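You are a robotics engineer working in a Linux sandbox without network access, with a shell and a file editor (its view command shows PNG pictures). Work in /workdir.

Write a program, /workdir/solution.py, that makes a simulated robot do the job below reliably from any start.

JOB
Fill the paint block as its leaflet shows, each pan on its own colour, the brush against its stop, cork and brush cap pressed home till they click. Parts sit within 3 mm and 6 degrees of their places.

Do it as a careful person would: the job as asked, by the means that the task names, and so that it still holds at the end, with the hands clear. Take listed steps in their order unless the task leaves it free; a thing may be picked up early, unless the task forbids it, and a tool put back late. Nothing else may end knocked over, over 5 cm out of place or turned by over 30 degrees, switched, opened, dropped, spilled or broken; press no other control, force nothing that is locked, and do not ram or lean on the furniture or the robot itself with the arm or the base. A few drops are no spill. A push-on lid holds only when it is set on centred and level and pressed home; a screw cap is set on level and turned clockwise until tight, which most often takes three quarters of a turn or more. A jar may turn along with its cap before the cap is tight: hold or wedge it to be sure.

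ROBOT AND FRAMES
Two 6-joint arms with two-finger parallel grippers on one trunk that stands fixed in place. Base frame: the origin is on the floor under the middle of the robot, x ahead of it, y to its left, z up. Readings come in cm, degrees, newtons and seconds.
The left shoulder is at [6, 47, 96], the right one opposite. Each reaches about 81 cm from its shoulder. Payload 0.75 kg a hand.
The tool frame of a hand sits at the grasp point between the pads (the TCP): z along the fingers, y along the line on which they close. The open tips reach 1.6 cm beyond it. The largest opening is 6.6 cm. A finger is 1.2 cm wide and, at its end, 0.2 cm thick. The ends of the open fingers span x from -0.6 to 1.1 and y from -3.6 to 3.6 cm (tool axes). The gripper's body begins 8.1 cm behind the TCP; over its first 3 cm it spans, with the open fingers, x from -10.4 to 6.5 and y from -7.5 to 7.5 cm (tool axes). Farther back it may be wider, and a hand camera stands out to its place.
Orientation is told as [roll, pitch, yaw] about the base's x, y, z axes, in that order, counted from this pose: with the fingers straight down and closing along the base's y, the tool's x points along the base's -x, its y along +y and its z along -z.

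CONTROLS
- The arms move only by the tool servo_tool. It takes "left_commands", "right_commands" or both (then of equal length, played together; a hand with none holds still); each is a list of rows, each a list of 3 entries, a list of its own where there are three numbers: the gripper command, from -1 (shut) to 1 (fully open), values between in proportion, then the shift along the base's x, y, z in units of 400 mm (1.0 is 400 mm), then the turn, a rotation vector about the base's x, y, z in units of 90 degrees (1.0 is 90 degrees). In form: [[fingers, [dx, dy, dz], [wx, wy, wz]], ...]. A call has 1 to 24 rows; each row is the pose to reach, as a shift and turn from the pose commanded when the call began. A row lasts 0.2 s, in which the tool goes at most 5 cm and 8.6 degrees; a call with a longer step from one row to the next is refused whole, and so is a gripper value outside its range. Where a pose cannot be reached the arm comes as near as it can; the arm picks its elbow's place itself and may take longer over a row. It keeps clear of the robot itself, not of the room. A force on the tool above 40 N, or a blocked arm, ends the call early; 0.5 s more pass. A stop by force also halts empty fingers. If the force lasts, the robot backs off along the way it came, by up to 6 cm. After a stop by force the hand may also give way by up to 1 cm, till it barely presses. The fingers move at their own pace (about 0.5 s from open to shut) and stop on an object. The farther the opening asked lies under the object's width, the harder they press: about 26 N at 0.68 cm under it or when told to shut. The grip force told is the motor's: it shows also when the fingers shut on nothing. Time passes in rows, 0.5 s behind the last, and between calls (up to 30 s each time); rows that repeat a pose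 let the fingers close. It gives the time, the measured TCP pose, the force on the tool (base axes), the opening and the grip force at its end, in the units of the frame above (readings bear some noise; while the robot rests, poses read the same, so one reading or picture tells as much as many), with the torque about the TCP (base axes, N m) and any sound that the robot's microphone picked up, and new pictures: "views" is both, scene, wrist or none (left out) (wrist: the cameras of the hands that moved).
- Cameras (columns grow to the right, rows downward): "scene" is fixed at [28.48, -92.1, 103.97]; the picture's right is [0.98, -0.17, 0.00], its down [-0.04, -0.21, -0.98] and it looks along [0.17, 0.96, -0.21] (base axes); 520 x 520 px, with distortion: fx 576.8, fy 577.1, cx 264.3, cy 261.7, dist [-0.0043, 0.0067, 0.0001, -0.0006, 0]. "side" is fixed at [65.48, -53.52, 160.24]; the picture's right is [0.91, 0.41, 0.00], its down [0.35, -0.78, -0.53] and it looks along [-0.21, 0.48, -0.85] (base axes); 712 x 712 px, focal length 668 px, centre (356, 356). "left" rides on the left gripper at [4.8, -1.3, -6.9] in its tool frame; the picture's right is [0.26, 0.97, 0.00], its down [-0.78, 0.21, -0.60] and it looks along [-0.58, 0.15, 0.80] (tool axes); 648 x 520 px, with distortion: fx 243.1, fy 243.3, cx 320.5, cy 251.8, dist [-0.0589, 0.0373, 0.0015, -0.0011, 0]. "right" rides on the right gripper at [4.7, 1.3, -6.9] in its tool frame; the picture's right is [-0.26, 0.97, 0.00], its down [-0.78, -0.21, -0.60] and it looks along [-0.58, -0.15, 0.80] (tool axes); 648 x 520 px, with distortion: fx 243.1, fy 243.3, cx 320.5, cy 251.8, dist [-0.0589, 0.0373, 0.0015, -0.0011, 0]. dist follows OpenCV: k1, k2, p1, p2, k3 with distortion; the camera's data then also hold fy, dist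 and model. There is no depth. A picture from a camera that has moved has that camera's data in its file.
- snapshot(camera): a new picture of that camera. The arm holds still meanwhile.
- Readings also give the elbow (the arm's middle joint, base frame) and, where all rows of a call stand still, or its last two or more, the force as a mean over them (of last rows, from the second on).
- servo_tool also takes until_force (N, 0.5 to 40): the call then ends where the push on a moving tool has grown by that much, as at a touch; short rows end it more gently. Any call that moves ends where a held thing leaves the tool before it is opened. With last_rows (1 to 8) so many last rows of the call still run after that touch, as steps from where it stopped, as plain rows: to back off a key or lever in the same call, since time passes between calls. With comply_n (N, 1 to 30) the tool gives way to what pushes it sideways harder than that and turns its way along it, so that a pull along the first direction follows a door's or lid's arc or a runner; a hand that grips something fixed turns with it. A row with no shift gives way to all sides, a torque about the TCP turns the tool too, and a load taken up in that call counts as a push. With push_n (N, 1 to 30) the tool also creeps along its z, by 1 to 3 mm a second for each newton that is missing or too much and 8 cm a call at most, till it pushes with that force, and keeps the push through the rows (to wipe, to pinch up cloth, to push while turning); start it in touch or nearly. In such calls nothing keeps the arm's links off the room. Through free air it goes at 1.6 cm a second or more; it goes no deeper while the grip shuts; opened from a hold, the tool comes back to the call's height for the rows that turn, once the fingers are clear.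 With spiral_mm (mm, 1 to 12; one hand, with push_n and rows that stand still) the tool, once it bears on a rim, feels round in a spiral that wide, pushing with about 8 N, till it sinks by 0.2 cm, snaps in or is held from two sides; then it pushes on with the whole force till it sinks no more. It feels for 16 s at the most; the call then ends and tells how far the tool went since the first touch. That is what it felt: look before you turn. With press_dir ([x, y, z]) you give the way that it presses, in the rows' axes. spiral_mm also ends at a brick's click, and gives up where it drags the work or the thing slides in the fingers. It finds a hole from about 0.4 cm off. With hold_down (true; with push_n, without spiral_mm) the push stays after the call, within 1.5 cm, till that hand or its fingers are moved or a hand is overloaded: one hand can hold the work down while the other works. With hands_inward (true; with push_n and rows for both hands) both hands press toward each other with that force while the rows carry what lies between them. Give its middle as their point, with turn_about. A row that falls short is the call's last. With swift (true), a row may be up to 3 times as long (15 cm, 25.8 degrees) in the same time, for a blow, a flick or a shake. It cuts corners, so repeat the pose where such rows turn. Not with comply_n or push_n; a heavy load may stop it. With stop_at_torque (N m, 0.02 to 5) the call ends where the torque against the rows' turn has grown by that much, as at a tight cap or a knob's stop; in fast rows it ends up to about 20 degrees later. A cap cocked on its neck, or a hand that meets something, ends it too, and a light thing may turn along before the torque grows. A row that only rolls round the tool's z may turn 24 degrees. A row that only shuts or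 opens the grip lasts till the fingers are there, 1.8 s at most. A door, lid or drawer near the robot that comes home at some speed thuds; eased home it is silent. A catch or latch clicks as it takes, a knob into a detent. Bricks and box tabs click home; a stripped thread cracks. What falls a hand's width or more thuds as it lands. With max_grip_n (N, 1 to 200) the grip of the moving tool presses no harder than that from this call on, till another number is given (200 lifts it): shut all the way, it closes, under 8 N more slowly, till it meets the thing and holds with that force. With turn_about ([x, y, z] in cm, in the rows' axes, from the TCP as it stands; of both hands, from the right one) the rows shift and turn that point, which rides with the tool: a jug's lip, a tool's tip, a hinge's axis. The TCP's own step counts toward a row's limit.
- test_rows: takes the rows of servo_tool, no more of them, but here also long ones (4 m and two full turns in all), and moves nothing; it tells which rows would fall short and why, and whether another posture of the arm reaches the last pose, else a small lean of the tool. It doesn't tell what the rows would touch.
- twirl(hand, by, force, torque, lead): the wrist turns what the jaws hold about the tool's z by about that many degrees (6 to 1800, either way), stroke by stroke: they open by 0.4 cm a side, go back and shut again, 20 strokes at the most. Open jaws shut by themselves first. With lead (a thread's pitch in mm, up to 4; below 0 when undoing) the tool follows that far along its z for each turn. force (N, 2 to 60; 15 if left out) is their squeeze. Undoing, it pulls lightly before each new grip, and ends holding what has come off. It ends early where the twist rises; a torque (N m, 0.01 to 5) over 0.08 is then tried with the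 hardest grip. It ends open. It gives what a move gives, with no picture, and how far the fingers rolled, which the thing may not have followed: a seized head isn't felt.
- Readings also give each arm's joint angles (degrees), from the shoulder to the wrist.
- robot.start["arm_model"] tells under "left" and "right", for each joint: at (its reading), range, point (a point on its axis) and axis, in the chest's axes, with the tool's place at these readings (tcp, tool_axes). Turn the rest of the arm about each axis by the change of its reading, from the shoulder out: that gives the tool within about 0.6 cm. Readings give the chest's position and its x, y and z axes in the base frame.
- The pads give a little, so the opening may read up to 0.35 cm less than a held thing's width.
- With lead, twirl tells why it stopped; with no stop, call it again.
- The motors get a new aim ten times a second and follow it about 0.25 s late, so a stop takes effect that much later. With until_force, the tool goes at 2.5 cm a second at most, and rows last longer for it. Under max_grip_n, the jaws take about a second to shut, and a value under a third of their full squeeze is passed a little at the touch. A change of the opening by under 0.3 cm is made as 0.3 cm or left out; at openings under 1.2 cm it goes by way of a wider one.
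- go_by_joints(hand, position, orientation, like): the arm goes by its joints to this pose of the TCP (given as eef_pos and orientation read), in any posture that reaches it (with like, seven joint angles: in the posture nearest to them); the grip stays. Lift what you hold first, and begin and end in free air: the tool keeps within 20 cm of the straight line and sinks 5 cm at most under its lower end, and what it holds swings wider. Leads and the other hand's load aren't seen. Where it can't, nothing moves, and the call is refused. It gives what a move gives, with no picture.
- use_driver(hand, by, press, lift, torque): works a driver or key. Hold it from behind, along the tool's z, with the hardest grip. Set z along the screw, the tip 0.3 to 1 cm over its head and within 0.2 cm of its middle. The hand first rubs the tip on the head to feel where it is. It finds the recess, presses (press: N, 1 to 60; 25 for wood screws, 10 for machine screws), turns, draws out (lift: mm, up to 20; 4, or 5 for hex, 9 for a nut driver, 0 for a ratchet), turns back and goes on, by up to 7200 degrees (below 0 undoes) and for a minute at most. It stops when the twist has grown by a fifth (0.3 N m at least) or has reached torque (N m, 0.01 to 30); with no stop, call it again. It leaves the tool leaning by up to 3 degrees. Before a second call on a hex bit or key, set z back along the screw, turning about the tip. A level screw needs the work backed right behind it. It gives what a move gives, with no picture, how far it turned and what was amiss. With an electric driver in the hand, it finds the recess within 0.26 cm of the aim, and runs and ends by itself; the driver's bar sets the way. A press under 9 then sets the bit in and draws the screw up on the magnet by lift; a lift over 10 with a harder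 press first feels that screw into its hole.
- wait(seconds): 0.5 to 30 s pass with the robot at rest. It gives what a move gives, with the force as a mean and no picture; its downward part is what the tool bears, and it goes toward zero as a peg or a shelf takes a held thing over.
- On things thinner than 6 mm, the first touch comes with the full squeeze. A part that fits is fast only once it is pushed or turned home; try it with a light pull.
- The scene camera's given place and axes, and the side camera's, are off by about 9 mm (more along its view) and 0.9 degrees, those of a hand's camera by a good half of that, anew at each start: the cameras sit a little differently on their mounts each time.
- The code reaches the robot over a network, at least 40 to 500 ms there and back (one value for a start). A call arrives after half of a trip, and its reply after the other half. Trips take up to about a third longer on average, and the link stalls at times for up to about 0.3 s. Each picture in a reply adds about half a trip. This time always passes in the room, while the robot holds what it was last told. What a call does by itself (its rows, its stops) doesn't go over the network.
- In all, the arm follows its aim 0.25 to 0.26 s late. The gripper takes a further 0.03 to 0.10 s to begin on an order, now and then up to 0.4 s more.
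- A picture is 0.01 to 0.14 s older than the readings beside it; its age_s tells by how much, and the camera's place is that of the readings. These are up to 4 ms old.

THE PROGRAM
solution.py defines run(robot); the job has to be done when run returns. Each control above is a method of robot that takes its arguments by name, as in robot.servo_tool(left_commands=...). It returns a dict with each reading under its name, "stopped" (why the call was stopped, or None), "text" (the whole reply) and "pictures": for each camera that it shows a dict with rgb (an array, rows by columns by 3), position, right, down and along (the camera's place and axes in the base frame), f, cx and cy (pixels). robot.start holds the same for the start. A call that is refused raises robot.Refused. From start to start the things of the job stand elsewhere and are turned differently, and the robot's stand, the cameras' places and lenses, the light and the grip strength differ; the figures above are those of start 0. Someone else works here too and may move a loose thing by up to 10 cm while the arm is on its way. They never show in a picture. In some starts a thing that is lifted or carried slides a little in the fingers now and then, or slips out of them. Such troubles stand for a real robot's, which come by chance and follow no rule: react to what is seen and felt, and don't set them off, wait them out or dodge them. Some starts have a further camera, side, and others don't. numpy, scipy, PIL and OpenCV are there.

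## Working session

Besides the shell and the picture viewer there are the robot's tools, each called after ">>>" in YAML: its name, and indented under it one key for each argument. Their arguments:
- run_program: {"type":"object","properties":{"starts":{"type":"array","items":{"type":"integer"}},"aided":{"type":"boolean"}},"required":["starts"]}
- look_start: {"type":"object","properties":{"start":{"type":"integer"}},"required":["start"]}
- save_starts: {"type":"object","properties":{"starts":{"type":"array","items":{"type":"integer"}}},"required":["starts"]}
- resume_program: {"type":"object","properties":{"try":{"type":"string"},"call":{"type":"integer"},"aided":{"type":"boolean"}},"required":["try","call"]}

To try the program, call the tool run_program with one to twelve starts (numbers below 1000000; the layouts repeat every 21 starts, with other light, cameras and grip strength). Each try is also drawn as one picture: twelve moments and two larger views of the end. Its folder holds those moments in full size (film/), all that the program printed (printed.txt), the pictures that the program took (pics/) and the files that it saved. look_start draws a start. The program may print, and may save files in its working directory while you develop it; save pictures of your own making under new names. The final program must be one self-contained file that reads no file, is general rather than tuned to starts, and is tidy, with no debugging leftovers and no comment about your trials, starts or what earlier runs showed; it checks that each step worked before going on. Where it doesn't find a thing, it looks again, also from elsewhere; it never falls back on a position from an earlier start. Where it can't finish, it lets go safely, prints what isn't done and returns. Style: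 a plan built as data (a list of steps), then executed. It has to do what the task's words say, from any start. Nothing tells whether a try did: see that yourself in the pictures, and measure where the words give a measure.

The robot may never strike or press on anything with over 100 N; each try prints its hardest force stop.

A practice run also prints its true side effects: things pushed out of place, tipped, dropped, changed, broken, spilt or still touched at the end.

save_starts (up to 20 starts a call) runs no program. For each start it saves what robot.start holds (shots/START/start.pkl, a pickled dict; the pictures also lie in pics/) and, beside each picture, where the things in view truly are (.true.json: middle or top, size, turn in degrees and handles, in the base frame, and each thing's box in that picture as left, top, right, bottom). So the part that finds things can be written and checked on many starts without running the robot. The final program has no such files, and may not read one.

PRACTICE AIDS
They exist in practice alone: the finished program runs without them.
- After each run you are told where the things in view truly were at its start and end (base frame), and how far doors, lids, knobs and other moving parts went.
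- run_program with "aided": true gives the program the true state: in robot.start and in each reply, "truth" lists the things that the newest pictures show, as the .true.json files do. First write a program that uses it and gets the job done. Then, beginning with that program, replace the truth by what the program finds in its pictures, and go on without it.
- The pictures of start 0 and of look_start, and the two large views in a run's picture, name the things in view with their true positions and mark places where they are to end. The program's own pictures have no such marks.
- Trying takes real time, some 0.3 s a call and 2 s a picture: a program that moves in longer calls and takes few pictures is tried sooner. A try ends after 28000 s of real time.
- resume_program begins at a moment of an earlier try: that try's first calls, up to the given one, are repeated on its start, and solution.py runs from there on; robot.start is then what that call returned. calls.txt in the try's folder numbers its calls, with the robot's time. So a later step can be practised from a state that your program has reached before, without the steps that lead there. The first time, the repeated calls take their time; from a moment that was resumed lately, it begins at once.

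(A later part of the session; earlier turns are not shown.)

```bash
cd /workdir && cat src/f_finding.py src/g_bench.py
```

```text
# ---------------------------------------------------------------- finding things on the table

BENCH_LOW, BENCH_HIGH = np.array([34.0, -62.0]), np.array([84.0, 48.0])


def spot_block(view):
    """The middle and the yaw (to a half turn) of the best block-sized patch of bare wood in a picture."""
    step = 0.5
    picture, seen = view.from_above(BENCH_LOW, BENCH_HIGH, TABLE + BLOCK_HEIGHT, step)
    warmth = (picture[..., 0] - picture[..., 2]) / (picture[..., 0] + picture[..., 2] + 1)
    wooden = (np.clip((warmth - 0.12) / 0.06, -1, 1) * seen).astype(np.float32)
    cells = np.stack(np.meshgrid(*[np.arange(-32, 33) * step] * 2, indexing="ij"), -1)
    best = []
    for yaw in np.radians(np.arange(0, 180, 6)):
        beyond = (abs(cells @ turn(UP * yaw)[:2, :2]) - BLOCK_HALF).max(-1)
        merit = cv2.filter2D(wooden, -1, 1.0 * (beyond < 0) - 0.7 * ((beyond > 0) & (beyond < 2.5)),
                             borderType=cv2.BORDER_CONSTANT)
        cell = np.unravel_index(merit.argmax(), merit.shape)
        best.append((merit[cell], *(BENCH_LOW + step * np.array(cell)), yaw))
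    return np.array(max(best)[1:])


def fit_block(view, block, filled=(), mask=None, slack=1.0):
    """The block's outline fitted to a picture, looked for within `slack` cm of where it is thought to be."""
    def outline(eye):
        return block_outline(eye, filled)

    expected = inv(view.pose) @ block
    table, rough = outline(inv(expected)[:3, 3]), slack > 1.5
    poses = np.vstack([swept(expected @ flat(0, 0, 0, yaw), expected[:3, :2], [slack] * 2, [slack / 7] * 2)
                       for yaw in np.radians([-8, -4, 0, 4, 8] if rough else [0])])
    start = best_of(view, poses, table, mask, 2.5 if rough else 1.5)
    return Fit(view, outline, start, spread_of(np.eye(3), [2] * 3, [5] * 3),
               [12, 10, 8, 6, 4, 3, 2, 2] if rough else [5, 4, 3, 2, 2], mask=mask)


def search_block(views, filled=()):
    """The picture and the fit that show the block best, or None."""
    found = []
    for view in views:
        place = spot_block(view)
        for quarter in range(4):
            fit = fit_block(view, block_at(place + (0, 0, quarter * np.pi / 2)), filled, slack=2.0)
            if fit.loose_share > 0.85 and fit.sought > 180 and tilt(view.pose @ fit.pose) < 0.25:
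                found.append((fit.sought * fit.share ** 4, view, fit))
    return max(found, key=lambda entry: entry[0])[1:] if found else None


def place_of(pose):
    return np.array([pose[0, 3], pose[1, 3], heading(pose[:3, 0])])


def cloth_colour(view, usual):
    """The cloth's colour in a picture, which tells its exposure and cast; `usual` if too little shows."""
    picture, seen = view.from_above(BENCH_LOW, BENCH_HIGH, TABLE, 0.5)
    colours = picture[seen] + 1
    hues = np.log(colours[:, :2] / colours[:, 2:]) - np.log(CLOTH[:2] / CLOTH[2])
    like = (abs(hues) < (0.19, 0.1)).all(1) & (colours[:, 2] > 80)
    for _ in range(3):
        if like.sum() < 100:
            return usual
        like = norm(hues - np.median(hues[like], axis=0), axis=1) < 0.05
    return np.median(colours[like], axis=0)


def colour_gap(seen, name, cloth):
    """How far colours lie from one of the kit's, in usual amounts, allowing for light and shade."""
    shades = np.geomspace(DARKEST.get(name, 0.8), 1.15, 8)[:, None]
    expected = np.log(np.minimum(shades * COLOURS[name] * cloth / CLOTH, 255) + 20).astype(np.float32)
    seen = np.log(np.asarray(seen, np.float32) + 20)
    squares = (seen ** 2).sum(-1)[..., None] - 2 * seen @ expected.T + (expected ** 2).sum(1)
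    return np.sqrt(np.maximum(squares.min(-1), 0)) / 0.12


def read_colours(view):
    """Gives a picture its cloth's colour and a mask of the bare cloth."""
    view.cloth = view.arm.cloth = cloth_colour(view, view.arm.cloth)
    view.bare = (colour_gap(view.smooth, "cloth", view.cloth) < 0.75).astype(np.uint8)


def spot_part(view, name, height, count=3):
    """Poses on the table at which a patch has the part's colour and shape, the best first."""
    step, (radius, length) = 0.25, SIZES[name]
    low = np.maximum(BENCH_LOW, view.pose[:2, 3] - 30)
    high = np.minimum(BENCH_HIGH, view.pose[:2, 3] + 34)
    picture, seen = view.from_above(low, high, height + (0 if name in RODS else length), step)
    like = (np.exp(-colour_gap(picture, next(iter(patches(name))), view.cloth) ** 2 / 2) * seen).astype(np.float32)
    cells = np.stack(np.meshgrid(*[np.arange(-26, 27) * step] * 2, indexing="ij"), -1)
    yaws = np.radians(np.arange(0, 180, 10)) if name in RODS else [0.0]
    merits = []
    for yaw in yaws:
        if name in RODS:
            beyond = (abs(cells @ turn(UP * yaw)[:2, :2]) - (min(length / 2, 4.5), radius)).max(-1)
        else:
            beyond = norm(cells, axis=-1) - radius + 0.15
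        inside, around = beyond < 0, (beyond > 0.5) & (beyond < 1.3)
        merits.append(cv2.filter2D(like, -1, inside / inside.sum() - around / around.sum(),
                                   borderType=cv2.BORDER_CONSTANT))
    merits, poses = np.array(merits), []
    for _ in range(count):
        k, i, j = np.unravel_index(merits.argmax(), merits.shape)
        if merits[k, i, j] > 0.15:
            pose = flat(low[0] + step * i, low[1] + step * j, height, yaws[k])
            poses += [pose @ flat(0, 0, 0, end) @ flat(1.8, 0, 0) for end in (0, np.pi)] if name in BRUSHES else [pose]
        merits[:, max(i - 12, 0):i + 13, max(j - 12, 0):j + 13] = 0
    return poses


def fit_part(view, name, pose, shifts, turns, sweep, axes=None, outline=None):
    """A part fitted near `pose`. It may shift and turn along and about `axes` (its own if left out)."""
    outline = outline or (lambda eye: part_outline(name, eye))
    view = view.tints() if name in RODS else view
    expected = inv(view.pose) @ pose
    axes = expected[:3, :3] if axes is None else view.pose[:3, :3].T @ axes
    yaws = np.radians([-6, -3, 0, 3, 6]) if name in RODS and turns[2] > 3 else [0]
    steps = np.maximum(np.array(sweep) / 9, 0.1)
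    poses = np.vstack([swept(expected @ flat(0, 0, 0, yaw), axes, sweep, steps) for yaw in yaws])
    start = best_of(view, poses, outline(inv(expected)[:3, 3]))
    fit = Fit(view, outline, expected, spread_of(axes, shifts, turns), [4, 3, 2, 2], start)
    fit.world = view.pose @ fit.pose
    return fit


def strip(start, end):
    """Points along a rod."""
    return np.array([[x, y, 0] for x in np.linspace(start, end, 8) for y in (-0.15, 0, 0.15)])


def patches(name):
    """Points of a part that show one colour, by the colour's name."""
    radius, height = SIZES[name]
    if name == "brush":
        return {"brush": strip(-5.3, 2.3), "ferrule": strip(3.2, 3.8), "bristles": strip(4.6, 5.3)}
    if name == CAPPED:
        return {"brush": strip(-5.3, 2.3), "cap": strip(3.2, 6.4)}
    if name == "cap":
        return {"cap": strip(-1.5, 1.5)}
    radii = [radius - 0.15] * 2 if name == "dish" else [0.35 * radius, 0.65 * radius]
    return {name: np.vstack([ring(12) * r for r in radii]) + height * UP}


def colour_at(view, points):
    pixels = view.pixels(points)
    shown = view.clear(pixels)
    return np.median(sample(view.rgb, pixels)[shown], axis=0) if shown.mean() > 0.3 else None


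def colour_merit(view, name, pose):
    """How well the picture shows the part's colours at this pose, from 0 to 1."""
    gaps = []
    for patch, points in patches(name).items():
        colour = colour_at(view, carry(pose, points))
        gaps.append(2.0 if colour is None else colour_gap(colour, patch, view.cloth) * LENIENCE.get(patch, 1.0))
    return float(np.exp(-np.sum(np.square(gaps)) / 5))


def body_points(name, margin=0.0):
    """Points that span a part, in its own frame."""
    radius, length = SIZES[name]
    if name in RODS:
        hoop = (radius + margin) * ring(8)[:, [2, 0, 1]]
        return np.vstack([hoop + x * AHEAD for x in np.linspace(-length / 2 - margin, length / 2 + margin, int(length))])
    return np.vstack([(radius + margin) * ring(12) + z * UP for z in (0, length + margin)])


def bare_around(view, name, pose):
    """The share of bare cloth in a band round a part's image."""
    inner, outer = [view.cover([carry(inv(view.pose) @ pose, body_points(name, margin))], 0) for margin in (0.3, 0.9)]
    band = (outer > inner) & (view.hidden == 0)
    return view.bare[band].mean() if band.any() else 0.0


def fit_lying(view, name, pose, sweep):
    """A part fitted as it stands or lies, with a merit from 0 to 1."""
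    height, doubt = LYING.get(name, (0.0, 0.15))
    pose = flat(*pose[:2, 3], TABLE + height, heading(pose[:3, 0]))
    fit = fit_part(view, name, pose, [1, 1, doubt], [0.01, 1, 6] if name in RODS else [1, 1, 0.01], [sweep, sweep, 0])
    fit.merit = fit.share * min(1.0, fit.shown / 0.85) * colour_merit(view, name, fit.world)
    if fit.merit > 0.1:
        fit.merit *= min(1.0, 0.2 + bare_around(view, name, fit.world) / (0.3 if name == "brush" else 0.85))
    return fit


def fit_seated(view, name, pose):
    """A part fitted as it sits on the block, perhaps aslant, with a merit from 0 to 1."""
    if name in RODS:
        fits = [fit_part(view, name, pose, [0.6, 0.4, 0.3], [0.01, 3, 4], [1.2 * k, 0.8 * k, 0]) for k in (0.25, 1)]
    else:
        fits = [fit_part(view, name, pose, [0.3] * 3, [10, 10, 0.01], [0.8 * k] * 3,
                         outline=lambda eye: round_outline(name, eye, sunk=True)) for k in (0.25, 1)]
    fit = max(fits, key=lambda fit: fit.share)
    fit.merit = fit.share * colour_merit(view, name, fit.world)
    return fit


def is_home(miss):
    return norm(miss[:2, 3]) < 0.3 and abs(miss[2, 3]) < 0.25 and tilt(miss) < np.radians(4)


def shows_mouth(view, pose):
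    """Whether the end of the cap at its -x, which faces the camera, is dark inside."""
    face = colour_at(view, carry(pose, 0.25 * ring(8)[:, [2, 0, 1]] + CAP_MOUTH))
    side = colour_at(view, carry(pose, strip(-1.5, 1.5)))
    if face is None or side is None:
        raise Trouble("the cap's end is hidden")
    return face.sum() < 0.17 * side.sum()


def shows(view, name, pose):
    """Whether a picture should show a part at this pose, whole and near enough."""
    points = carry(pose, np.vstack(list(patches(name).values())))
    return view.clear(view.pixels(points)).all() and norm(pose[:3, 3] - view.pose[:3, 3]) < 40


def find_parts(views, names, vacant):
    """Poses of the named parts that these pictures show, at places which `vacant` allows."""
    sites, poses, merits = [], {}, {}
    for name in names:
        height, sweep = TABLE + LYING.get(name, [0.0])[0], {"pot": 2.0, "dish": 1.2, "brush": 1.2}.get(name, 0.7)
        fits = [fit_lying(view, name, pose, sweep) for view in views
                for pose in spot_part(view, name, height) if vacant(name, pose[:3, 3])]
        for fit in sorted(fits, key=lambda fit: -fit.merit)[:10]:
            site = next((k for k, point in enumerate(sites) if norm(point - fit.world[:2, 3]) < 2), len(sites))
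            if fit.merit < 0.25 or (name, site) in poses or not vacant(name, fit.world[:3, 3]):
                continue
            sites[site:site + 1] = [fit.world[:2, 3]]
            others = [fit_lying(view, name, fit.world, 1.0).merit for view in views if shows(view, name, fit.world)]
            best = sorted(others + [fit.merit], reverse=True)[:4]
            poses[name, site], merits[name, site] = fit.world, np.sum(best) / (len(best) + 0.5)
    table = np.array([[merits.get((name, site), 0.0) for site in range(len(sites) + 1)] for name in names])
    return {names[i]: poses[names[i], site] for i, site in zip(*linear_sum_assignment(-table)) if table[i, site] > 0.25}
# ---------------------------------------------------------------- a map of the table

CELL = 0.25
MAP_LOW, MAP_HIGH = np.array([20.0, -70.0]), np.array([92.0, 56.0])
MAP = np.stack(np.meshgrid(*map(np.arange, MAP_LOW, MAP_HIGH, [CELL] * 2), [TABLE], indexing="ij"), -1)[:, :, 0]
CLUTTER = 2.5                                           # the height taken for whatever is not known
LEAFLET_SLOPE = 2.3


def cells(points):
    index = np.clip(np.rint((points[..., :2] - MAP_LOW) / CELL), 0, np.array(MAP.shape[:2]) - 1).astype(np.int32)
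    return index[..., 0], index[..., 1]


def disc(radius):
    return cv2.getStructuringElement(cv2.MORPH_ELLIPSE, (2 * round(radius / CELL) + 1,) * 2)


def grown(layer, radius):
    return cv2.dilate(layer.astype(np.float32), disc(radius))


def room_in(free):
    """How far each cell is from the nearest one that is not free."""
    return cv2.distanceTransform(free.astype(np.uint8), cv2.DIST_L2, 5) * CELL


def relief_of(bodies):
    """The heights over the table of convex bodies, each given by points that span it."""
    heights = np.zeros(MAP.shape[:2], np.float32)
    for points in sorted(bodies, key=lambda points: points[:, 2].max()):
        outline = cv2.convexHull(np.stack(cells(points)[::-1], -1))
        cv2.fillConvexPoly(heights, outline, float(points[:, 2].max() - TABLE))
    return heights


def headroom(relief, tools, points):
    """How far the lowest of a hand's points stays above a relief, for each of the tool's poses."""
    world = points @ np.swapaxes(tools[..., :3, :3], -1, -2) + tools[..., None, :3, 3]
    return (world[..., 2] - TABLE - relief[cells(world)]).min(-1)


def paper_white(colours, cloth):
    ratios = np.log((colours + 1) / np.minimum(COLOURS["dish"] * cloth / CLOTH, 255))
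    return (np.ptp(ratios, axis=-1) < 0.12) & (ratios.mean(-1) > -0.45)


class Bench:
    """Where the table's cloth is free of everything but the kit, and how high the other things stand."""

    def __init__(self, views, kit):
        seen, bare, white = np.zeros((3,) + MAP.shape[:2])
        for view in views:
            pixels = view.pixels(MAP)
            shown = view.clear(pixels) & (norm(MAP - view.pose[:3, 3], axis=-1) < 48)
            seen += shown
            bare += shown * sample(view.bare.astype(np.float32), pixels)
            white += shown * paper_white(sample(view.smooth, pixels), view.cloth)
        kit = relief_of(kit)
        paper = (white > 0.4 * seen) & (grown(kit, 0.5) == 0)
        _, labels, stats, _ = cv2.connectedComponentsWithStats(
            cv2.morphologyEx(paper.astype(np.uint8), cv2.MORPH_OPEN, disc(0.5)))
        paper = (stats[:, cv2.CC_STAT_WIDTH] * CELL > 12)[labels] & (labels > 0) & (MAP[..., 0] > 50)
        self.leaflet = np.maximum.accumulate(paper).cumsum(0).astype(np.float32) * CELL * LEAFLET_SLOPE
        cloth = (bare > 0.3 * seen) | (grown(kit, 1.5) > 0) | (grown(kit, 3.0) > CLUTTER)
        self.cloth = (cv2.morphologyEx(cloth.astype(np.uint8), cv2.MORPH_CLOSE, disc(0.75)) > 0) & (self.leaflet == 0)
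        self.front = np.percentile(MAP[..., 0][bare > 0.5 * seen + 0.5], 1)
        self.cloth &= MAP[..., 0] > self.front
        self.clutter = ~self.cloth & (MAP[..., 0] > self.front + 1.5)


def hand_points(opening, margin=0.0):
    """Points on the fingers, the gripper's body and its cameras, in the tool's frame."""
    points = []
    for rise in (0, 0.4, 0.8, 1.3, 2, 3, 4.5, 6.5):
        xs = np.linspace(-0.24 - 0.35 * rise - margin, 0.76 + 0.2 * rise + margin, 4)
        ys = opening / 2 + np.array([0, 0.25 + 0.42 * rise + margin])
        points += [(x, side * y, TIP[2] - rise) for x in xs for y in ys for side in (-1, 1)]
    points += [(x, y, -7.8 + margin) for x in (-3.5, 0, 3.5) for y in np.linspace(-7.5, 7.5, 7)]
    points += [(x, y, z + margin) for y in (-2.5, 0, 2.5)
               for x, z in ((-10.7 - margin, -11), (-10.7 - margin, -7.8), (-7, -7.8), (5.3, -6.2), (6.5, -7.8))]
    return np.array(points)


def crowding(tools, relief, opening):
    """A cost for each of the tool's poses that grows as the hand comes near other things; endless if they touch."""
    return sum(np.where(headroom(relief, tools, hand_points(opening, margin)) < -0.3, cost, 0.0)
               for margin, cost in ((0.2, np.inf), (0.55, 12.0), (1.0, 4.0)))


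def cheapest(arm, tools, costs, relief, opening, reserve=0.0):
    """Of these poses of the tool, the cheapest that the arm reaches with its hand clear: its cost and index."""
    costs = np.where(arm.spare(tools) > reserve, costs + crowding(tools, relief, opening), np.inf)
    reached = (k for k in np.argsort(costs) if costs[k] < np.inf and arm.joints_for(tools[k]) is not None)
    best = next(reached, None)
    return (np.inf, None) if best is None else (costs[best], best)
```

```bash
cd /workdir && cat src/h_scene.py
```

```text
# ---------------------------------------------------------------- keeping track of the table

BLOCK_BODY = box_corners((*-BLOCK_HALF, -BLOCK_HEIGHT), (*BLOCK_HALF, 0))

# Where each hand looks over the table from (x, y, lean in degrees), and where it waits.
LOOKOUTS = {"left": [(39, 28, 10), (50, 28, 30), (49, 6, 30), (39, 6, 10)],
            "right": [(39, -36, 10), (50, -36, 30), (49, -10, 30), (39, -10, 10)]}
PARKING = {"left": (30, 36, 92), "right": (30, -36, 92)}


class Scene:
    """What is known of the table, and the arms' ways of looking at it and moving over it."""

    def __init__(self, robot):
        self.arms = self.left, self.right = [Arm(robot, side) for side in LOOKOUTS]
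        self.survey = self.bench = None
        self.station = None                             # the place that the block has been drawn to
        self.mouth_known = False                        # whether the cap's pose has its ends the right way round
        self.loose = {}                                 # poses of the parts that lie about
        self.lost = {}                                  # last poses of the parts that are not where they were
        self.seated = set()                             # names of the parts that are home

    @property
    def block(self):
        return self.survey.block

    def home(self, name):
        return self.block @ HOMES[name]

    def bodies(self, names=SIZES):
        poses = dict({name: self.home(name) for name in self.seated}, **self.loose)
        return [carry(pose, body_points(name)) for name, pose in poses.items() if name in names]

    def relief(self, *without):
        """The heights of all things over the table, leaving out the named ones."""
        if self.bench is None:
            return np.full(MAP.shape[:2], 2 * CLUTTER, np.float32)
        bodies, clutter = self.bodies(set(SIZES) - set(without)), self.bench.clutter
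        if "block" not in without:
            bodies += [carry(self.block, body) for body in [BLOCK_BODY] + FITTINGS]
        if "brush" in without and "brush" in self.loose:
            clutter = clutter & (grown(relief_of(self.bodies(["brush"])), 4.0) == 0)
        return np.maximum(np.maximum(self.bench.leaflet, clutter * np.float32(CLUTTER)), relief_of(bodies))

    def on_block(self, point, margin=0.0):
        return (abs(carry(inv(self.block), point)[:2]) < BLOCK_HALF + margin).all()

    # ------------------------------------------------------------ moving

    def park(self, arm):
        if not arm.parked:
            point = np.array(PARKING[arm.side], float)
            self.travel(arm, tool_at(point, arm.bearing(point), 0.15), alone=False)
            arm.parked = True

    def travel(self, arm, goal, alone=True, look=False):
        """Up, across and down to a pose, as low as the things on the way allow. The other arm leaves first."""
        if alone:
            self.park(self.right if arm is self.left else self.left)
        relief, start = grown(self.relief(), 0.8), arm.pose
        if norm(gap(start, goal)[:2]) > 5:
            relief = np.maximum(relief, CLUTTER)
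        points = hand_points(arm.reading("grip_width") if arm.part else max(arm.width, arm.reading("grip_width")))
        if arm.part:
            points = np.vstack([points, carry(arm.held, body_points(arm.part))])
        for level in np.arange(min(start[2, 3], goal[2, 3]), TABLE + 26, 0.75):
            ends = [arm.within_reach(shifted(pose, UP * (level - pose[2, 3]))) if level > pose[2, 3] else pose
                    for pose in (start, goal)]
            first, last = arm.joints_for(ends[0], arm.joints), arm.joints_for(ends[1])
            first = arm.joints if ends[0] is start else first
            if first is None or last is None:
                continue
            across = np.linspace(first, last, 2 + int(abs(last - first).max() / np.radians(1.2)))
            if headroom(relief, np.array([arm.pose_at(joints) for joints in across]), points).min() > 0.7:
                up = [] if ends[0] is start else arm.line(ends[0], 1.2) + [first]
                down = [] if ends[1] is goal else [last] + arm.line(goal, 1.2, last)
                steps = np.ceil((abs(last - first) / np.radians([3.5, 4, 6, 7, 7, 7])).max())
                ease = np.linspace(0, 1, int(steps) + 3)[1:, None]
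                across = list(first + (last - first) * (ease + 3 * ease ** 2 - 2 * ease ** 3) / 2)
                return arm.follow(up + across + down, rest=2 if look else 1, look=look)
        raise Trouble(f"the {arm.side} arm has no free way there")

    def view_from(self, arm, point, distance, lean=15, swerve=0):
        """Goes to where the hand's camera sees a point from about this far and this side, and takes a picture."""
        ways = [(pitch, side) for pitch in range(0, 55, 5) for side in range(-45, 46, 15)]
        tools = np.array([tool_at(point, arm.bearing(point) + np.radians(side), np.radians(pitch))
                          @ frame(origin=(-1, 0, -distance)) for pitch, side in ways])
        costs = abs(np.array(ways) - (lean, swerve)) @ (1, 0.5)
        best = cheapest(arm, tools, costs, grown(self.relief(), 1.0) + 1, OPEN)[1]
        if best is None:
            raise Trouble(f"the {arm.side} hand can't get a look there")
        self.travel(arm, tools[best], look=True)
        return hand_view(arm)

    def nearest_arm(self, point):
        return min(self.arms, key=lambda arm: norm(point - arm.chain.shoulder))

    # ------------------------------------------------------------ looking

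    def overview(self, arm, shift=(0, 0, 0)):
        """Pictures of the arm's half of the table."""
        views = []
        arm.width = arm.width if arm.part else OPEN
        for x, y, lean in LOOKOUTS[arm.side]:
            tools = (tool_at(np.add((x, y, TABLE + 14.5), shift), 0, pitch) for pitch in np.radians(range(lean, 60, 2)))
            self.travel(arm, next(tool for tool in tools if arm.spare(tool) > 0), look=True)
            if arm.mount is arm.drawn_mount:
                mount, share = find_mount(arm, View(arm.reply["pictures"][arm.side]))
                arm.mount = mount if share > 0.7 else arm.mount
            views.append(hand_view(arm))
        return views

    def look_over(self):
        """Finds the block, learns the arms' errors from it, finds the parts and maps the table."""
        if self.loose or self.lost or self.seated:
            return
        for arm in self.arms:
            arm.errors = np.zeros_like(arm.errors)
        views = self.overview(self.left) + self.overview(self.right)
        found = search_block(views)
        if found is None:
            views += self.overview(self.right, (-4, 8, 2)) + self.overview(self.left, (-4, -8, 2))
            found = search_block(views)
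        if found is None:
            raise Trouble("the block is not in sight")
        self.survey = Survey(self.arms, place_of(found[0].pose @ found[1].pose))
        self.survey.update(*found)
        for view in views:
            if view is not found[0]:
                self.learn_from(view)
        self.map_table(views)
        for arm in (self.right, self.left):
            for distance, lean, swerve in ((15, 10, 0), (11, 30, 30), (10, 10, -30), (12, 30, -15)):
                views.append(self.view_from(arm, self.block[:3, 3], distance, lean, swerve))
                self.learn_from(views[-1])
        self.map_table(views)
        self.loose = find_parts(views, PARTS, lambda name, point: not self.on_block(point))
        self.lost = {name: None for name in PARTS if name not in self.loose}
        self.map_table(views)

    def learn_from(self, view):
        settle(view)
        fit = fit_block(view, self.block, slack=2.0)
        if fit.share < 0.85:
            place = np.r_[spot_block(view)[:2], self.survey.place[2]]
            if norm(place - self.survey.place) < 8:
                fit = fit_block(view, block_at(place), slack=2.0)
        if fit.share > 0.85 and fit.sought > 160 and not self.survey.update(view, fit):
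            raise Trouble("the block has moved")

    def map_table(self, views):
        for view in views:
            settle(view)
            read_colours(view)
        self.bench = Bench(views, [carry(self.block, BLOCK_BODY)] + self.bodies(set(PARTS) - {"brush"}))

    def hiding(self, view):
        """A mask of the parts that may hide some of the block."""
        arm, bodies = view.arm, self.bodies({"pot", "cork", *RODS} & self.seated)
        bodies += [carry(pose, body_points(name, 0.4)) for name, pose in self.loose.items() if self.on_block(pose[:3, 3])]
        if arm.part:
            bodies.append(carry(view.tool @ arm.held, body_points(arm.part, 0.3)))
        return view.cover([carry(inv(view.pose), body) for body in bodies])

    def track_block(self, view, slack=1.0):
        """Follows the block in a picture. Gives its pose as seen from there, or None if it doesn't show."""
        fit = fit_block(view, self.block, self.seated, self.hiding(view), slack)
        if fit.sought < 45 * slack ** 2 or fit.loose_share < 0.7 or tilt(view.pose @ fit.pose) > 0.12:
            return None
        if not (self.survey.update(view, fit, 0.3 * slack ** 2) or self.survey.update(view, fit, 3.0)):
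            return None
        expected, spread = inv(view.pose) @ self.block, np.diag([0.25] * 3 + [0.012] * 3) ** 2
        return view.pose @ nudged(expected, spread @ inv(spread + 4 * fit.covariance) @ gap(expected, fit.pose))

    def find_block(self, arm):
        """Looks for the block around where it was, then all over the table."""
        def pictures():
            for distance, swerve in ((15, 0), (19, 30), (19, -30)):
                yield [self.view_from(arm, self.block[:3, 3], distance, 20, swerve)]
            for each in self.arms:
                yield self.overview(each)

        for views in pictures():
            if self.track_block(views[0], slack=2.0) is not None:
                return
            found = search_block(views, self.seated)
            if found:
                self.survey.place = place_of(found[0].pose @ found[1].pose)
                self.survey.loosen(3.0)
                if self.survey.update(*found):
                    return
        raise Trouble("the block is not in sight")

    def look(self, arm):
        """Takes in the picture of the arm's last reply: where the block is, and whether any part has gone."""
        view = hand_view(arm)
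        view.block = self.track_block(view)
        read_colours(view)
        for name, pose in list(self.loose.items()):
            if shows(view, name, pose) and not self.on_block(pose[:3, 3], 3.0):
                image = view.cover([carry(inv(view.pose) @ pose, body_points(name, 0.3))], 0) > view.hidden
                if view.bare[image].mean() > 0.9:
                    self.lose(name)
        return view

    def lose(self, name):
        self.lost[name] = self.loose.pop(name)

    def unseat(self, name):
        self.seated.remove(name)
        self.loose[name] = self.home(name)

    def vacant(self, name, point):
        """Whether a lost part may lie on the table at this point, where nothing else is known to be."""
        last, others = self.lost[name], [pose[:2, 3] for pose in self.loose.values()]
        foreign = last is not None and norm(point[:2] - last[:2, 3]) > 13 and self.bench.clutter[cells(point)]
        return not (foreign or self.on_block(point) or any(norm(point[:2] - other) < 2 for other in others))

    def find_on_block(self, views, name):
        """The pose of a lost part that has come to lie on the block, or None."""
        def free(pose):
            return self.on_block(pose[:3, 3], 1.0) and all(norm(gap(pose, self.home(other))[:3]) > 1.2 for other in self.seated)

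        last = [] if self.lost[name] is None else [self.lost[name]]
        heights = TABLE + np.array([2.25] if name in RODS else [1.1, 2.2])
        fits = [fit_seated(view, name, pose) for view in views
                for pose in last + [pose for height in heights for pose in spot_part(view, name, height)] if free(pose)]
        best = max((fit for fit in fits if free(fit.world) and fit.shown > 0.8), key=lambda fit: fit.merit, default=None)
        return best.world if best and best.merit > 0.45 and best.share > 0.7 else None

    def recognise(self, views):
        """Looks for the lost parts in these pictures."""
        for view in views:
            read_colours(view)
        found = find_parts(views, list(self.lost), self.vacant)
        for name in list(self.lost):
            pose = found[name] if name in found else self.find_on_block(views, name)
            if pose is not None:
                self.loose[name] = pose
                self.mouth_known &= name != "cap"
                del self.lost[name]

    def find_lost(self):
        """Looks for lost parts around where they were, then all over the table."""
        def pictures():
            for pose in [pose for pose in self.lost.values() if pose is not None]:
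                arm = self.nearest_arm(pose[:3, 3])
                arm.width = OPEN
                yield [self.view_from(arm, pose[:3, 3] + along(arm.bearing(pose[:3, 3])) * ahead, 15, lean)
                       for ahead, lean in ((2, 25), (-4, 5))]
            for shift in ((0, 0, 0), (-5, 7, -3)):
                for arm in sorted(self.arms, key=lambda arm: arm.parked):
                    yield self.overview(arm, shift)

        for views in pictures() if self.lost else ():
            self.recognise(views)
            if not self.lost:
                return
        if self.lost:
            raise Trouble(f"not in sight: {', '.join(self.lost)}")
```

```bash
cd /workdir && cat src/i_hands.py src/j_block.py
```

```text
# ---------------------------------------------------------------- picking up and putting down

GRIP_HEIGHTS = dict({name: 0.95 for name in PAINT}, dish=1.0, pot=1.1, cork=1.35)   # of the tips over a part's foot
# Where along a rod it is held, the hand's bearing, and its best lean in degrees.
ROD_GRIPS = {"brush": (-0.6, np.pi, 15), CAPPED: (-0.6, np.pi, 15), "cap": (1.45, 0.0, 0)}
STEEPEST = 33                                           # the tool's greatest lean at a well, degrees
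TIPPING_ROOM = 2.3                                      # the reach that it takes to tip a part into its well


def diameter(name):
    return 2 * SIZES[name][0]


def spans(arm, name):
    """Whether the shut fingers stand as far apart as they do on this part."""
    return abs(arm.reading("grip_width") + 0.13 - diameter(name)) < 0.35


def open_for(name):
    return min(diameter(name) + 1.6, OPEN)


def holds_for(name, steepest):
    """Ways to hold a part, the best first: a cost and the tool's pose in the part's frame."""
    if name in RODS:
        x, bearing, best = ROD_GRIPS[name]
        return [(abs(lean - best), tool_at((x, 0, -0.38), bearing, np.radians(lean)))
                for lean in sorted(range(-15, steepest, 5), key=lambda lean: abs(lean - best))]
    return [(lean, tool_at(GRIP_HEIGHTS[name] * UP, 0, np.radians(lean))) for lean in range(9, steepest + 1, 3)]


def middle(name, pose):
    return carry(pose, UP * (0 if name in RODS else SIZES[name][1] / 2))


def squared(name, pose, yaw):
    """The level pose with this yaw and the same middle."""
    return flat(*(middle(name, pose) - middle(name, np.eye(4))), yaw)


def way_to(arm, name, pose, hold, relief, reserve=0.0):
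    """Of the poses that come to the same for a part, the one that suits the arm best with this hold, and its cost."""
    if name in RODS:
        angles = np.arange(-15, 16, 5)
        poses = [squared(name, pose, heading(pose[:3, 0])) @ frame(turn(AHEAD * a)) for a in np.radians(angles)]
    else:
        angles = np.arange(-90, 91, 10)
        poses = [squared(name, pose, arm.bearing(pose[:3, 3]) + a) for a in np.radians(angles)]
    costs = abs(angles) * (2.0 if name in RODS else 0.15)
    cost, best = cheapest(arm, np.array(poses) @ hold, costs, relief, open_for(name), reserve)
    return cost, None if best is None else poses[best]


class Hands(Scene):
    """Takes parts up, carries them and sets them down."""

    def takers(self, name):
        return [self.right] if name in RODS else self.arms

    def berth(self, name):
        """A part's home, the relief that the hand has to clear there, and the reach that it needs to spare."""
        if name in RODS:
            return self.home(name), self.relief("block", *RODS), 0.0
        return self.home(name), self.relief(name, *["pot"] * (name == "cork")), TIPPING_ROOM

    def grasps(self, arm, name, berth, steepest):
        """The best grasp that also serves at the berth: cost, arm, the part's pose and the hold on it."""
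        relief, best = self.relief(name), (np.inf, arm, None, None)
        for cost, hold in holds_for(name, steepest):
            if cost < best[0]:
                there = way_to(arm, name, berth[0], hold, *berth[1:])[0]
                here, pose = way_to(arm, name, self.loose[name], hold, relief, 0.2) if there < np.inf else (there, None)
                best = min(best, (cost + there + here, arm, pose, hold), key=lambda grasp: grasp[0])
        return best

    def fetch(self, name):
        """Takes a part in a hold that can also put it home; one that lies badly for that is first set aside."""
        if any(arm.part for arm in self.arms):
            raise Trouble("a hand is not free")
        for _ in range(10):
            self.find_lost()
            if name == "cap" and not self.mouth_known:
                self.find_mouth()
                continue
            berth = self.berth(name)
            cost, arm, pose, hold = min((self.grasps(arm, name, berth, STEEPEST) for arm in self.takers(name)),
                                        key=lambda grasp: grasp[0] + 3 * grasp[1].parked)
            if cost == np.inf:
                self.set_aside(name, self.block)
            elif self.pick(arm, name, pose, hold):
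                return arm
        raise Trouble(f"the {name} can't be taken in a way that serves")

    def find_mouth(self):
        """Looks at an end of the cap from the front; the mouth is the dark one."""
        arm, pose = self.right, self.loose["cap"]
        ways = [(end, side, lean) for end in (0, 180) for side in (-30, -15, 0, 15, 30) for lean in (25, 35)]
        tools = np.array([tool_at(pose[:3, 3], heading(pose[:3, 0]) + np.radians(end + side), np.radians(lean))
                          @ frame(origin=(1.0, 0, -4.5)) for end, side, lean in ways])
        best = cheapest(arm, tools, abs(np.array(ways) - (0, 0, 35)) @ (0, 1, 1), self.relief() + 1, OPEN)[1]
        if best is None:
            return self.set_aside("cap", self.block)
        arm.width = OPEN
        self.travel(arm, tools[best], look=True)
        view = self.look(arm)
        self.sight(view, "cap")
        now = self.loose.get("cap")
        if now is not None and norm(gap(pose, now)[:3]) < 1.5 and abs(now[:3, 0] @ pose[:3, 0]) > 0.95:
            if (view.pose[:3, 3] - now[:3, 3]) @ now[:3, 0] > 0:
                now = now @ flat(0, 0, 0, np.pi)
            self.loose["cap"] = now if shows_mouth(view, now) else now @ flat(0, 0, 0, np.pi)
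            self.mouth_known = True

    def free_spots(self, arm, name, near, block, keep_out=np.False_):
        """Poses on the cloth, with costs, for a part on its way to a block that will stand at `block`."""
        radius = SIZES[name][1] / 2 + 0.3 if name in RODS else SIZES[name][0]
        room = room_in(self.bench.cloth & (self.relief(name) == 0) & ~keep_out) - radius
        home = (block @ HOMES[name])[:3, 3]
        onward = np.min([np.maximum(each.lean_for(MAP) - 12, 0) + 3 * max(each.lean_for(home) - 18, 0)
                         for each in self.takers(name)], axis=0)
        costs = (onward + 0.5 * arm.lean_for(MAP) + 12 * np.maximum(2.6 - room, 0)
                 + 0.3 * norm(MAP - near, axis=-1) + np.where(room < 1.3, np.inf, 0))
        for _ in range(6):
            if costs.min() < np.inf:
                point = MAP[np.unravel_index(costs.argmin(), costs.shape)] + UP * (0.65 if name in RODS else 0)
                yield costs.min(), flat(*point, arm.bearing(point) + (np.pi if name in BRUSHES else 0))
                costs[norm(MAP - point, axis=-1) < 4] = np.inf

    def set_aside(self, name, block, keep_out=np.False_):
        """Moves a part to a free spot that is easy to reach."""
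        options, point = [], self.loose[name][:3, 3]
        for arm in self.arms:
            for cost, spot in self.free_spots(arm, name, point, block, keep_out) if arm.lean_for(point) < 58 else ():
                grasp = self.grasps(arm, name, (spot, self.relief(name), 0.5), 54)
                if grasp[0] < np.inf:
                    options.append((cost + grasp[0], *grasp[1:], spot))
                    break
        if not options:
            raise Trouble(f"the {name} is out of reach")
        _, arm, pose, hold, spot = min(options, key=lambda option: option[0])
        if self.pick(arm, name, pose, hold):
            self.put_down(arm, [spot])

    def sight(self, view, name):
        """Fits a loose part anew in a close picture; one that is not there counts as lost."""
        if name in self.loose:
            pose = self.loose[name]
            fit = fit_seated(view, name, pose) if self.on_block(pose[:3, 3]) else fit_lying(view, name, pose, 1.2)
            self.loose[name] = fit.world
            if fit.merit < 0.3:
                self.loose[name] = pose
                self.lose(name)
        if self.lost:
            self.recognise([view])

    def pick(self, arm, name, pose, hold):
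        """Takes a part that lies at about this pose. Tells False if a last look shows that it lies elsewhere."""
        height = 1.8 if name in RODS else SIZES[name][1]
        arm.width = open_for(name)
        self.travel(arm, shifted(pose @ hold, UP * (height + 1.5)), look=True)
        before = self.loose[name]
        self.sight(self.look(arm), name)
        if self.lost:
            return False
        now = self.loose[name]
        shift = middle(name, now) - middle(name, before)
        yaw = wrap(heading(now[:3, 0]) - heading(before[:3, 0])) if name in RODS else 0.0
        if norm(shift) > 1.2 or abs(yaw) > 0.2:
            return False
        pose = nudged(pose, np.r_[shift, 0, 0, yaw])
        arm.descend(pose @ hold, height - 0.6)
        self.clasp(arm, name, pose)
        return True

    def clasp(self, arm, name, pose):
        """Shuts the fingers on a part that lies between them."""
        arm.grip(0)
        if not spans(arm, name):
            raise Trouble(f"the {name} is not between the fingers")
        arm.part, arm.held = name, inv(arm.pose) @ pose
        arm.held[1, 3] = 0
        del self.loose[name]

    def release(self, arm, play):
        """Opens the fingers by so much."""
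        name, arm.part = arm.part, None
        self.loose[name] = arm.pose @ arm.held
        arm.grip(diameter(name) + play)

    def feel(self, view):
        """Fits the held part anew, since it may have slid in the fingers, and tells whether that worked."""
        arm = view.arm
        if not spans(arm, arm.part):
            raise Trouble(f"the {arm.part} has slipped")
        turns = [0.01 if arm.part in RODS else 1.5, 8, 1.5]
        for sweep in (0.4, 1.0):
            fit = fit_part(view, arm.part, view.tool @ arm.held, [sweep, 0.06, sweep / 2], turns, [sweep, 0, sweep],
                           view.tool[:3, :3] if arm.part not in RODS else None)
            if fit.share > 0.6:
                arm.held = inv(view.tool) @ fit.world
                return True
        return False

    def let_go(self, arm):
        """Opens the fingers, lifts them and takes a picture of the part."""
        name = arm.part
        if name in RODS:
            press({arm: np.zeros(3)})
        self.release(arm, 0.9 if name in BRUSHES else 1.3)
        arm.lift(3.5 if name in RODS else SIZES[name][1] + 1, look=True)

    def put_down(self, arm, spots):
        """Sets the held part down on the first of these spots that the hand can get to."""
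        name, relief = arm.part, self.relief()
        poses = (way_to(arm, name, spot, inv(arm.held), relief, -0.4)[1] for spot in spots)
        pose = next((pose for pose in poses if pose is not None), None)
        if pose is None:
            raise Trouble(f"there is no room to put the {name} down")
        self.travel(arm, shifted(pose, UP * 1.2) @ inv(arm.held), look=True)
        self.feel(self.look(arm))
        arm.move(arm.within_reach(shifted(pose, -UP * 0.1) @ inv(arm.held)), 0.3, free=False)
        self.let_go(arm)
        self.sight(self.look(arm), name)

    def recover(self):
        """After a trouble: frees and lifts the hands, and sets down what one of them still holds."""
        for arm in sorted(self.arms, key=lambda arm: arm.part is not None):
            if arm.parked:
                continue
            if arm.part and not spans(arm, arm.part):
                self.lost[arm.part], arm.part = arm.pose @ arm.held, None
            if not arm.part and arm.width == 0 and arm.reading("grip_width") > 0.5:
                arm.grip(arm.reading("grip_width") + 1.3)
            arm.lift(2.5)
            if arm.part:
                self.put_down(arm, (spot for _, spot in self.free_spots(arm, arm.part, arm.pose[:3, 3], self.block)))
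# ---------------------------------------------------------------- drawing the block within easy reach

STEADY = np.array([-8.4, BED, 0.0])                     # where the left hand holds the block down
WALLS = [(np.array(WELLS[a][:2]), np.array(WELLS[b][:2]), {a, b}) for a in PAINT for b in PAINT
         if 0 < norm(np.subtract(WELLS[a], WELLS[b])) < 6.5]


def beyond_block(places, points):
    """How far points lie outside the block when it stands at these places."""
    offsets = (points[:, 0] + 1j * points[:, 1] - (places[..., :1] + 1j * places[..., 1:2])) * np.exp(-1j * places[..., 2:])
    return np.hypot(np.maximum(abs(offsets.real) - BLOCK_HALF[0], 0), np.maximum(abs(offsets.imag) - BLOCK_HALF[1], 0))


def extent(step):
    """How far a step of the block's place moves its edge."""
    return norm(step[..., :2], axis=-1) + 12 * abs(step[..., 2])


def routes_from(place, front):
    """Routes of two straight legs to places where the brush's bed faces the robot: start, corner and end."""
    yaw = np.clip(wrap(place[2] + np.pi / 2), -0.17, 0.17) - np.pi / 2
    yaw = place[2] + wrap(yaw - place[2])
    ends = np.array([(*place[:2], yaw)] + [(x, y, yaw) for x in front + np.arange(9.5, 22, 1.5) for y in range(-16, 9, 2)])
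    shares = np.array([(a, b, c) for a in (0, 0.5, 1) for b in (0, 0.5, 1) for c in (0, 0.5, 1)])
    corners = place + shares * (ends[:, None] - place)
    return np.stack(np.broadcast_arrays(place, corners, ends[:, None]), 2)


def course(routes):
    return np.concatenate([np.linspace(routes[..., k, :], routes[..., k + 1, :], 8, axis=-2) for k in (0, 1)], -2)


class Dragging(Hands):
    """The far wells are at the edge of the arms' reach, so the block is drawn nearer before it is filled."""

    def efforts(self, ends):
        """For each place of the block: the work with each round part if it is left or set aside, and the rest."""
        def lean(arm, point):
            return arm.lean_for(np.array([carry(block_at(end), point) for end in ends]))

        left, aside = {}, {}
        for name in set(GRIP_HEIGHTS) & set(self.loose):
            leans = np.array([lean(arm, HOMES[name][:3, 3]) for arm in self.arms])
            strain = 0.04 * np.maximum(leans - 10, 0) + 0.5 * np.maximum(leans - 20, 0)
            far = np.array([[arm.lean_for(self.loose[name][:3, 3]) > STEEPEST - 3] for arm in self.arms])
            left[name], aside[name] = (strain + far).min(0), strain.min(0) + 1
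        rest = sum(0.5 * np.maximum(lean(arm, point) - most, 0) for arm, point, most in (
            (self.right, HOMES["brush"][:3, 3], 12), (self.right, (3, BED, 0), 0), (self.left, STEADY, 28)))
        return left, aside, rest

    def best_route(self):
        """The route that makes the least work in all, and the parts that stand in its way."""
        place = self.survey.place
        routes = routes_from(place, self.bench.front)
        places = course(routes)
        fixed = (self.relief("block", *(set(SIZES) - {"brush"})) > 0).astype(np.uint8)
        border = MAP[fixed > cv2.erode(fixed, disc(CELL))][::4]
        border = border[norm(border[:, :2] - (place[:2] + (self.bench.front + 12, 0)) / 2, axis=1) < 30]
        room = np.array([beyond_block(each, border).min(-1) for each in places])
        left, aside, rest = self.efforts(routes[:, 0, 2])
        legs = extent(np.diff(routes, axis=2))
        costs = (rest[:, None] + (0.02 * legs + 0.5 * (legs > 1.0)).sum(-1)
                 + 10 * np.maximum(np.minimum(room[..., 0], 1.5) - 0.2 - room.min(-1), 0)
                 + 2 * np.maximum(self.bench.front + 9 - places[..., 0].min(-1), 0))
        blocked = {}
        for name in set(self.loose) - {"brush"}:
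            radius = 2.2 if name == "cap" else SIZES[name][0]
            clear = beyond_block(places, self.loose[name][None, :2, 3])[..., 0] - radius
            blocked[name] = clear.min(-1) < np.minimum(clear[..., 0] - 0.2, 0.9)
            costs += np.where(blocked[name], *(each.get(name, np.full(len(rest), usual))[:, None]
                                               for each, usual in ((aside, 2), (left, 0))))
        best = np.unravel_index(costs.argmin(), costs.shape)
        return routes[best], [name for name in blocked if blocked[name][best]]

    def draw_block_near(self):
        if self.station is not None and (extent(self.survey.place - self.station) < 4 or len(self.seated) > 6):
            return
        self.find_lost()
        for _ in range(30):
            route, in_way = self.best_route()
            legs = extent(np.diff(route, axis=0))
            if legs.sum() < 1.5:
                self.station = self.survey.place
                return
            if in_way:
                swept_over = relief_of([carry(block_at(place), BLOCK_BODY) for place in course(route)])
                name = max(in_way, key=lambda name: abs(self.loose[name][1, 3]) - self.loose[name][0, 3])
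                self.set_aside(name, block_at(route[2]), grown(swept_over, 0.5) > 0)
            else:
                self.drag(route[1] if legs[0] > 1.0 else route[2])
            self.find_lost()
        raise Trouble("the block doesn't come near")

    def best_stroke(self, goal):
        """The pinch of a wall between two wells that takes the block farthest: arm, hold, opening and end place."""
        places = np.linspace(self.survey.place, goal, 9)
        blocks, relief, strokes = np.array([block_at(place) for place in places]), self.relief("block"), []
        for a, b, names in WALLS:
            for lean in range(-10, 41, 10) if not names & self.seated else ():
                hold = tool_at(np.r_[(a + b) / 2, -0.3], heading(b - a) - np.pi / 2, np.radians(lean))
                tools = blocks @ hold
                crowded = crowding(shifted(tools, UP * 0.3), relief, norm(b - a))
                for arm in self.arms:
                    good = (arm.spare(tools) > 0.6) & (crowded < 10)
                    last = np.argmin(np.r_[good, False]) - 1
                    if last > 0:
                        cost = 0.05 * abs(lean) + 0.1 * norm(a + b) + 0.5 * arm.parked - 0.3 * norm(b - a) - 2 * last
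                        strokes.append((cost, arm, hold, norm(b - a) - 0.1, tools[:last + 1], places[last]))
        for _, arm, hold, opening, tools, end in sorted(strokes, key=lambda stroke: stroke[0]):
            joints = [arm.joints_for(tool) for tool in tools]
            if all(each is not None for each in joints) and abs(np.diff(joints, axis=0)).max() < 0.5:
                return arm, hold, opening, end
        raise Trouble("the block can't be pinched")

    def drag(self, goal):
        """One stroke toward a place."""
        arm, hold, arm.width, end = self.best_stroke(goal)
        before = self.survey.place
        self.travel(arm, shifted(self.block @ hold, UP * 4), look=True)
        if self.look(arm).block is None:
            self.find_block(arm)
            return
        if self.lost or extent(self.survey.place - before) > 2:
            return
        arm.descend(self.block @ hold, 0.8)
        wall = arm.width + 0.1 - 2.9
        if abs(arm.grip(0) - wall) > 0.4:
            raise Trouble("the block's wall is not between the fingers")
        hold = inv(self.block) @ arm.pose
        count = int(extent(end - self.survey.place) / 0.7) + 2
        try:
            arm.follow(arm.through([block_at(place) @ hold for place in np.linspace(self.survey.place, end, count)]),
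                       rest=2, free=False)
        finally:
            self.survey.place = place_of(arm.pose @ inv(hold))
            self.survey.loosen(2.0)
        press({arm: np.zeros(3)})
        arm.grip(wall + 2)
        arm.lift(5, look=True)
        if self.track_block(hand_view(arm), slack=2.0) is None:
            self.find_block(arm)
```

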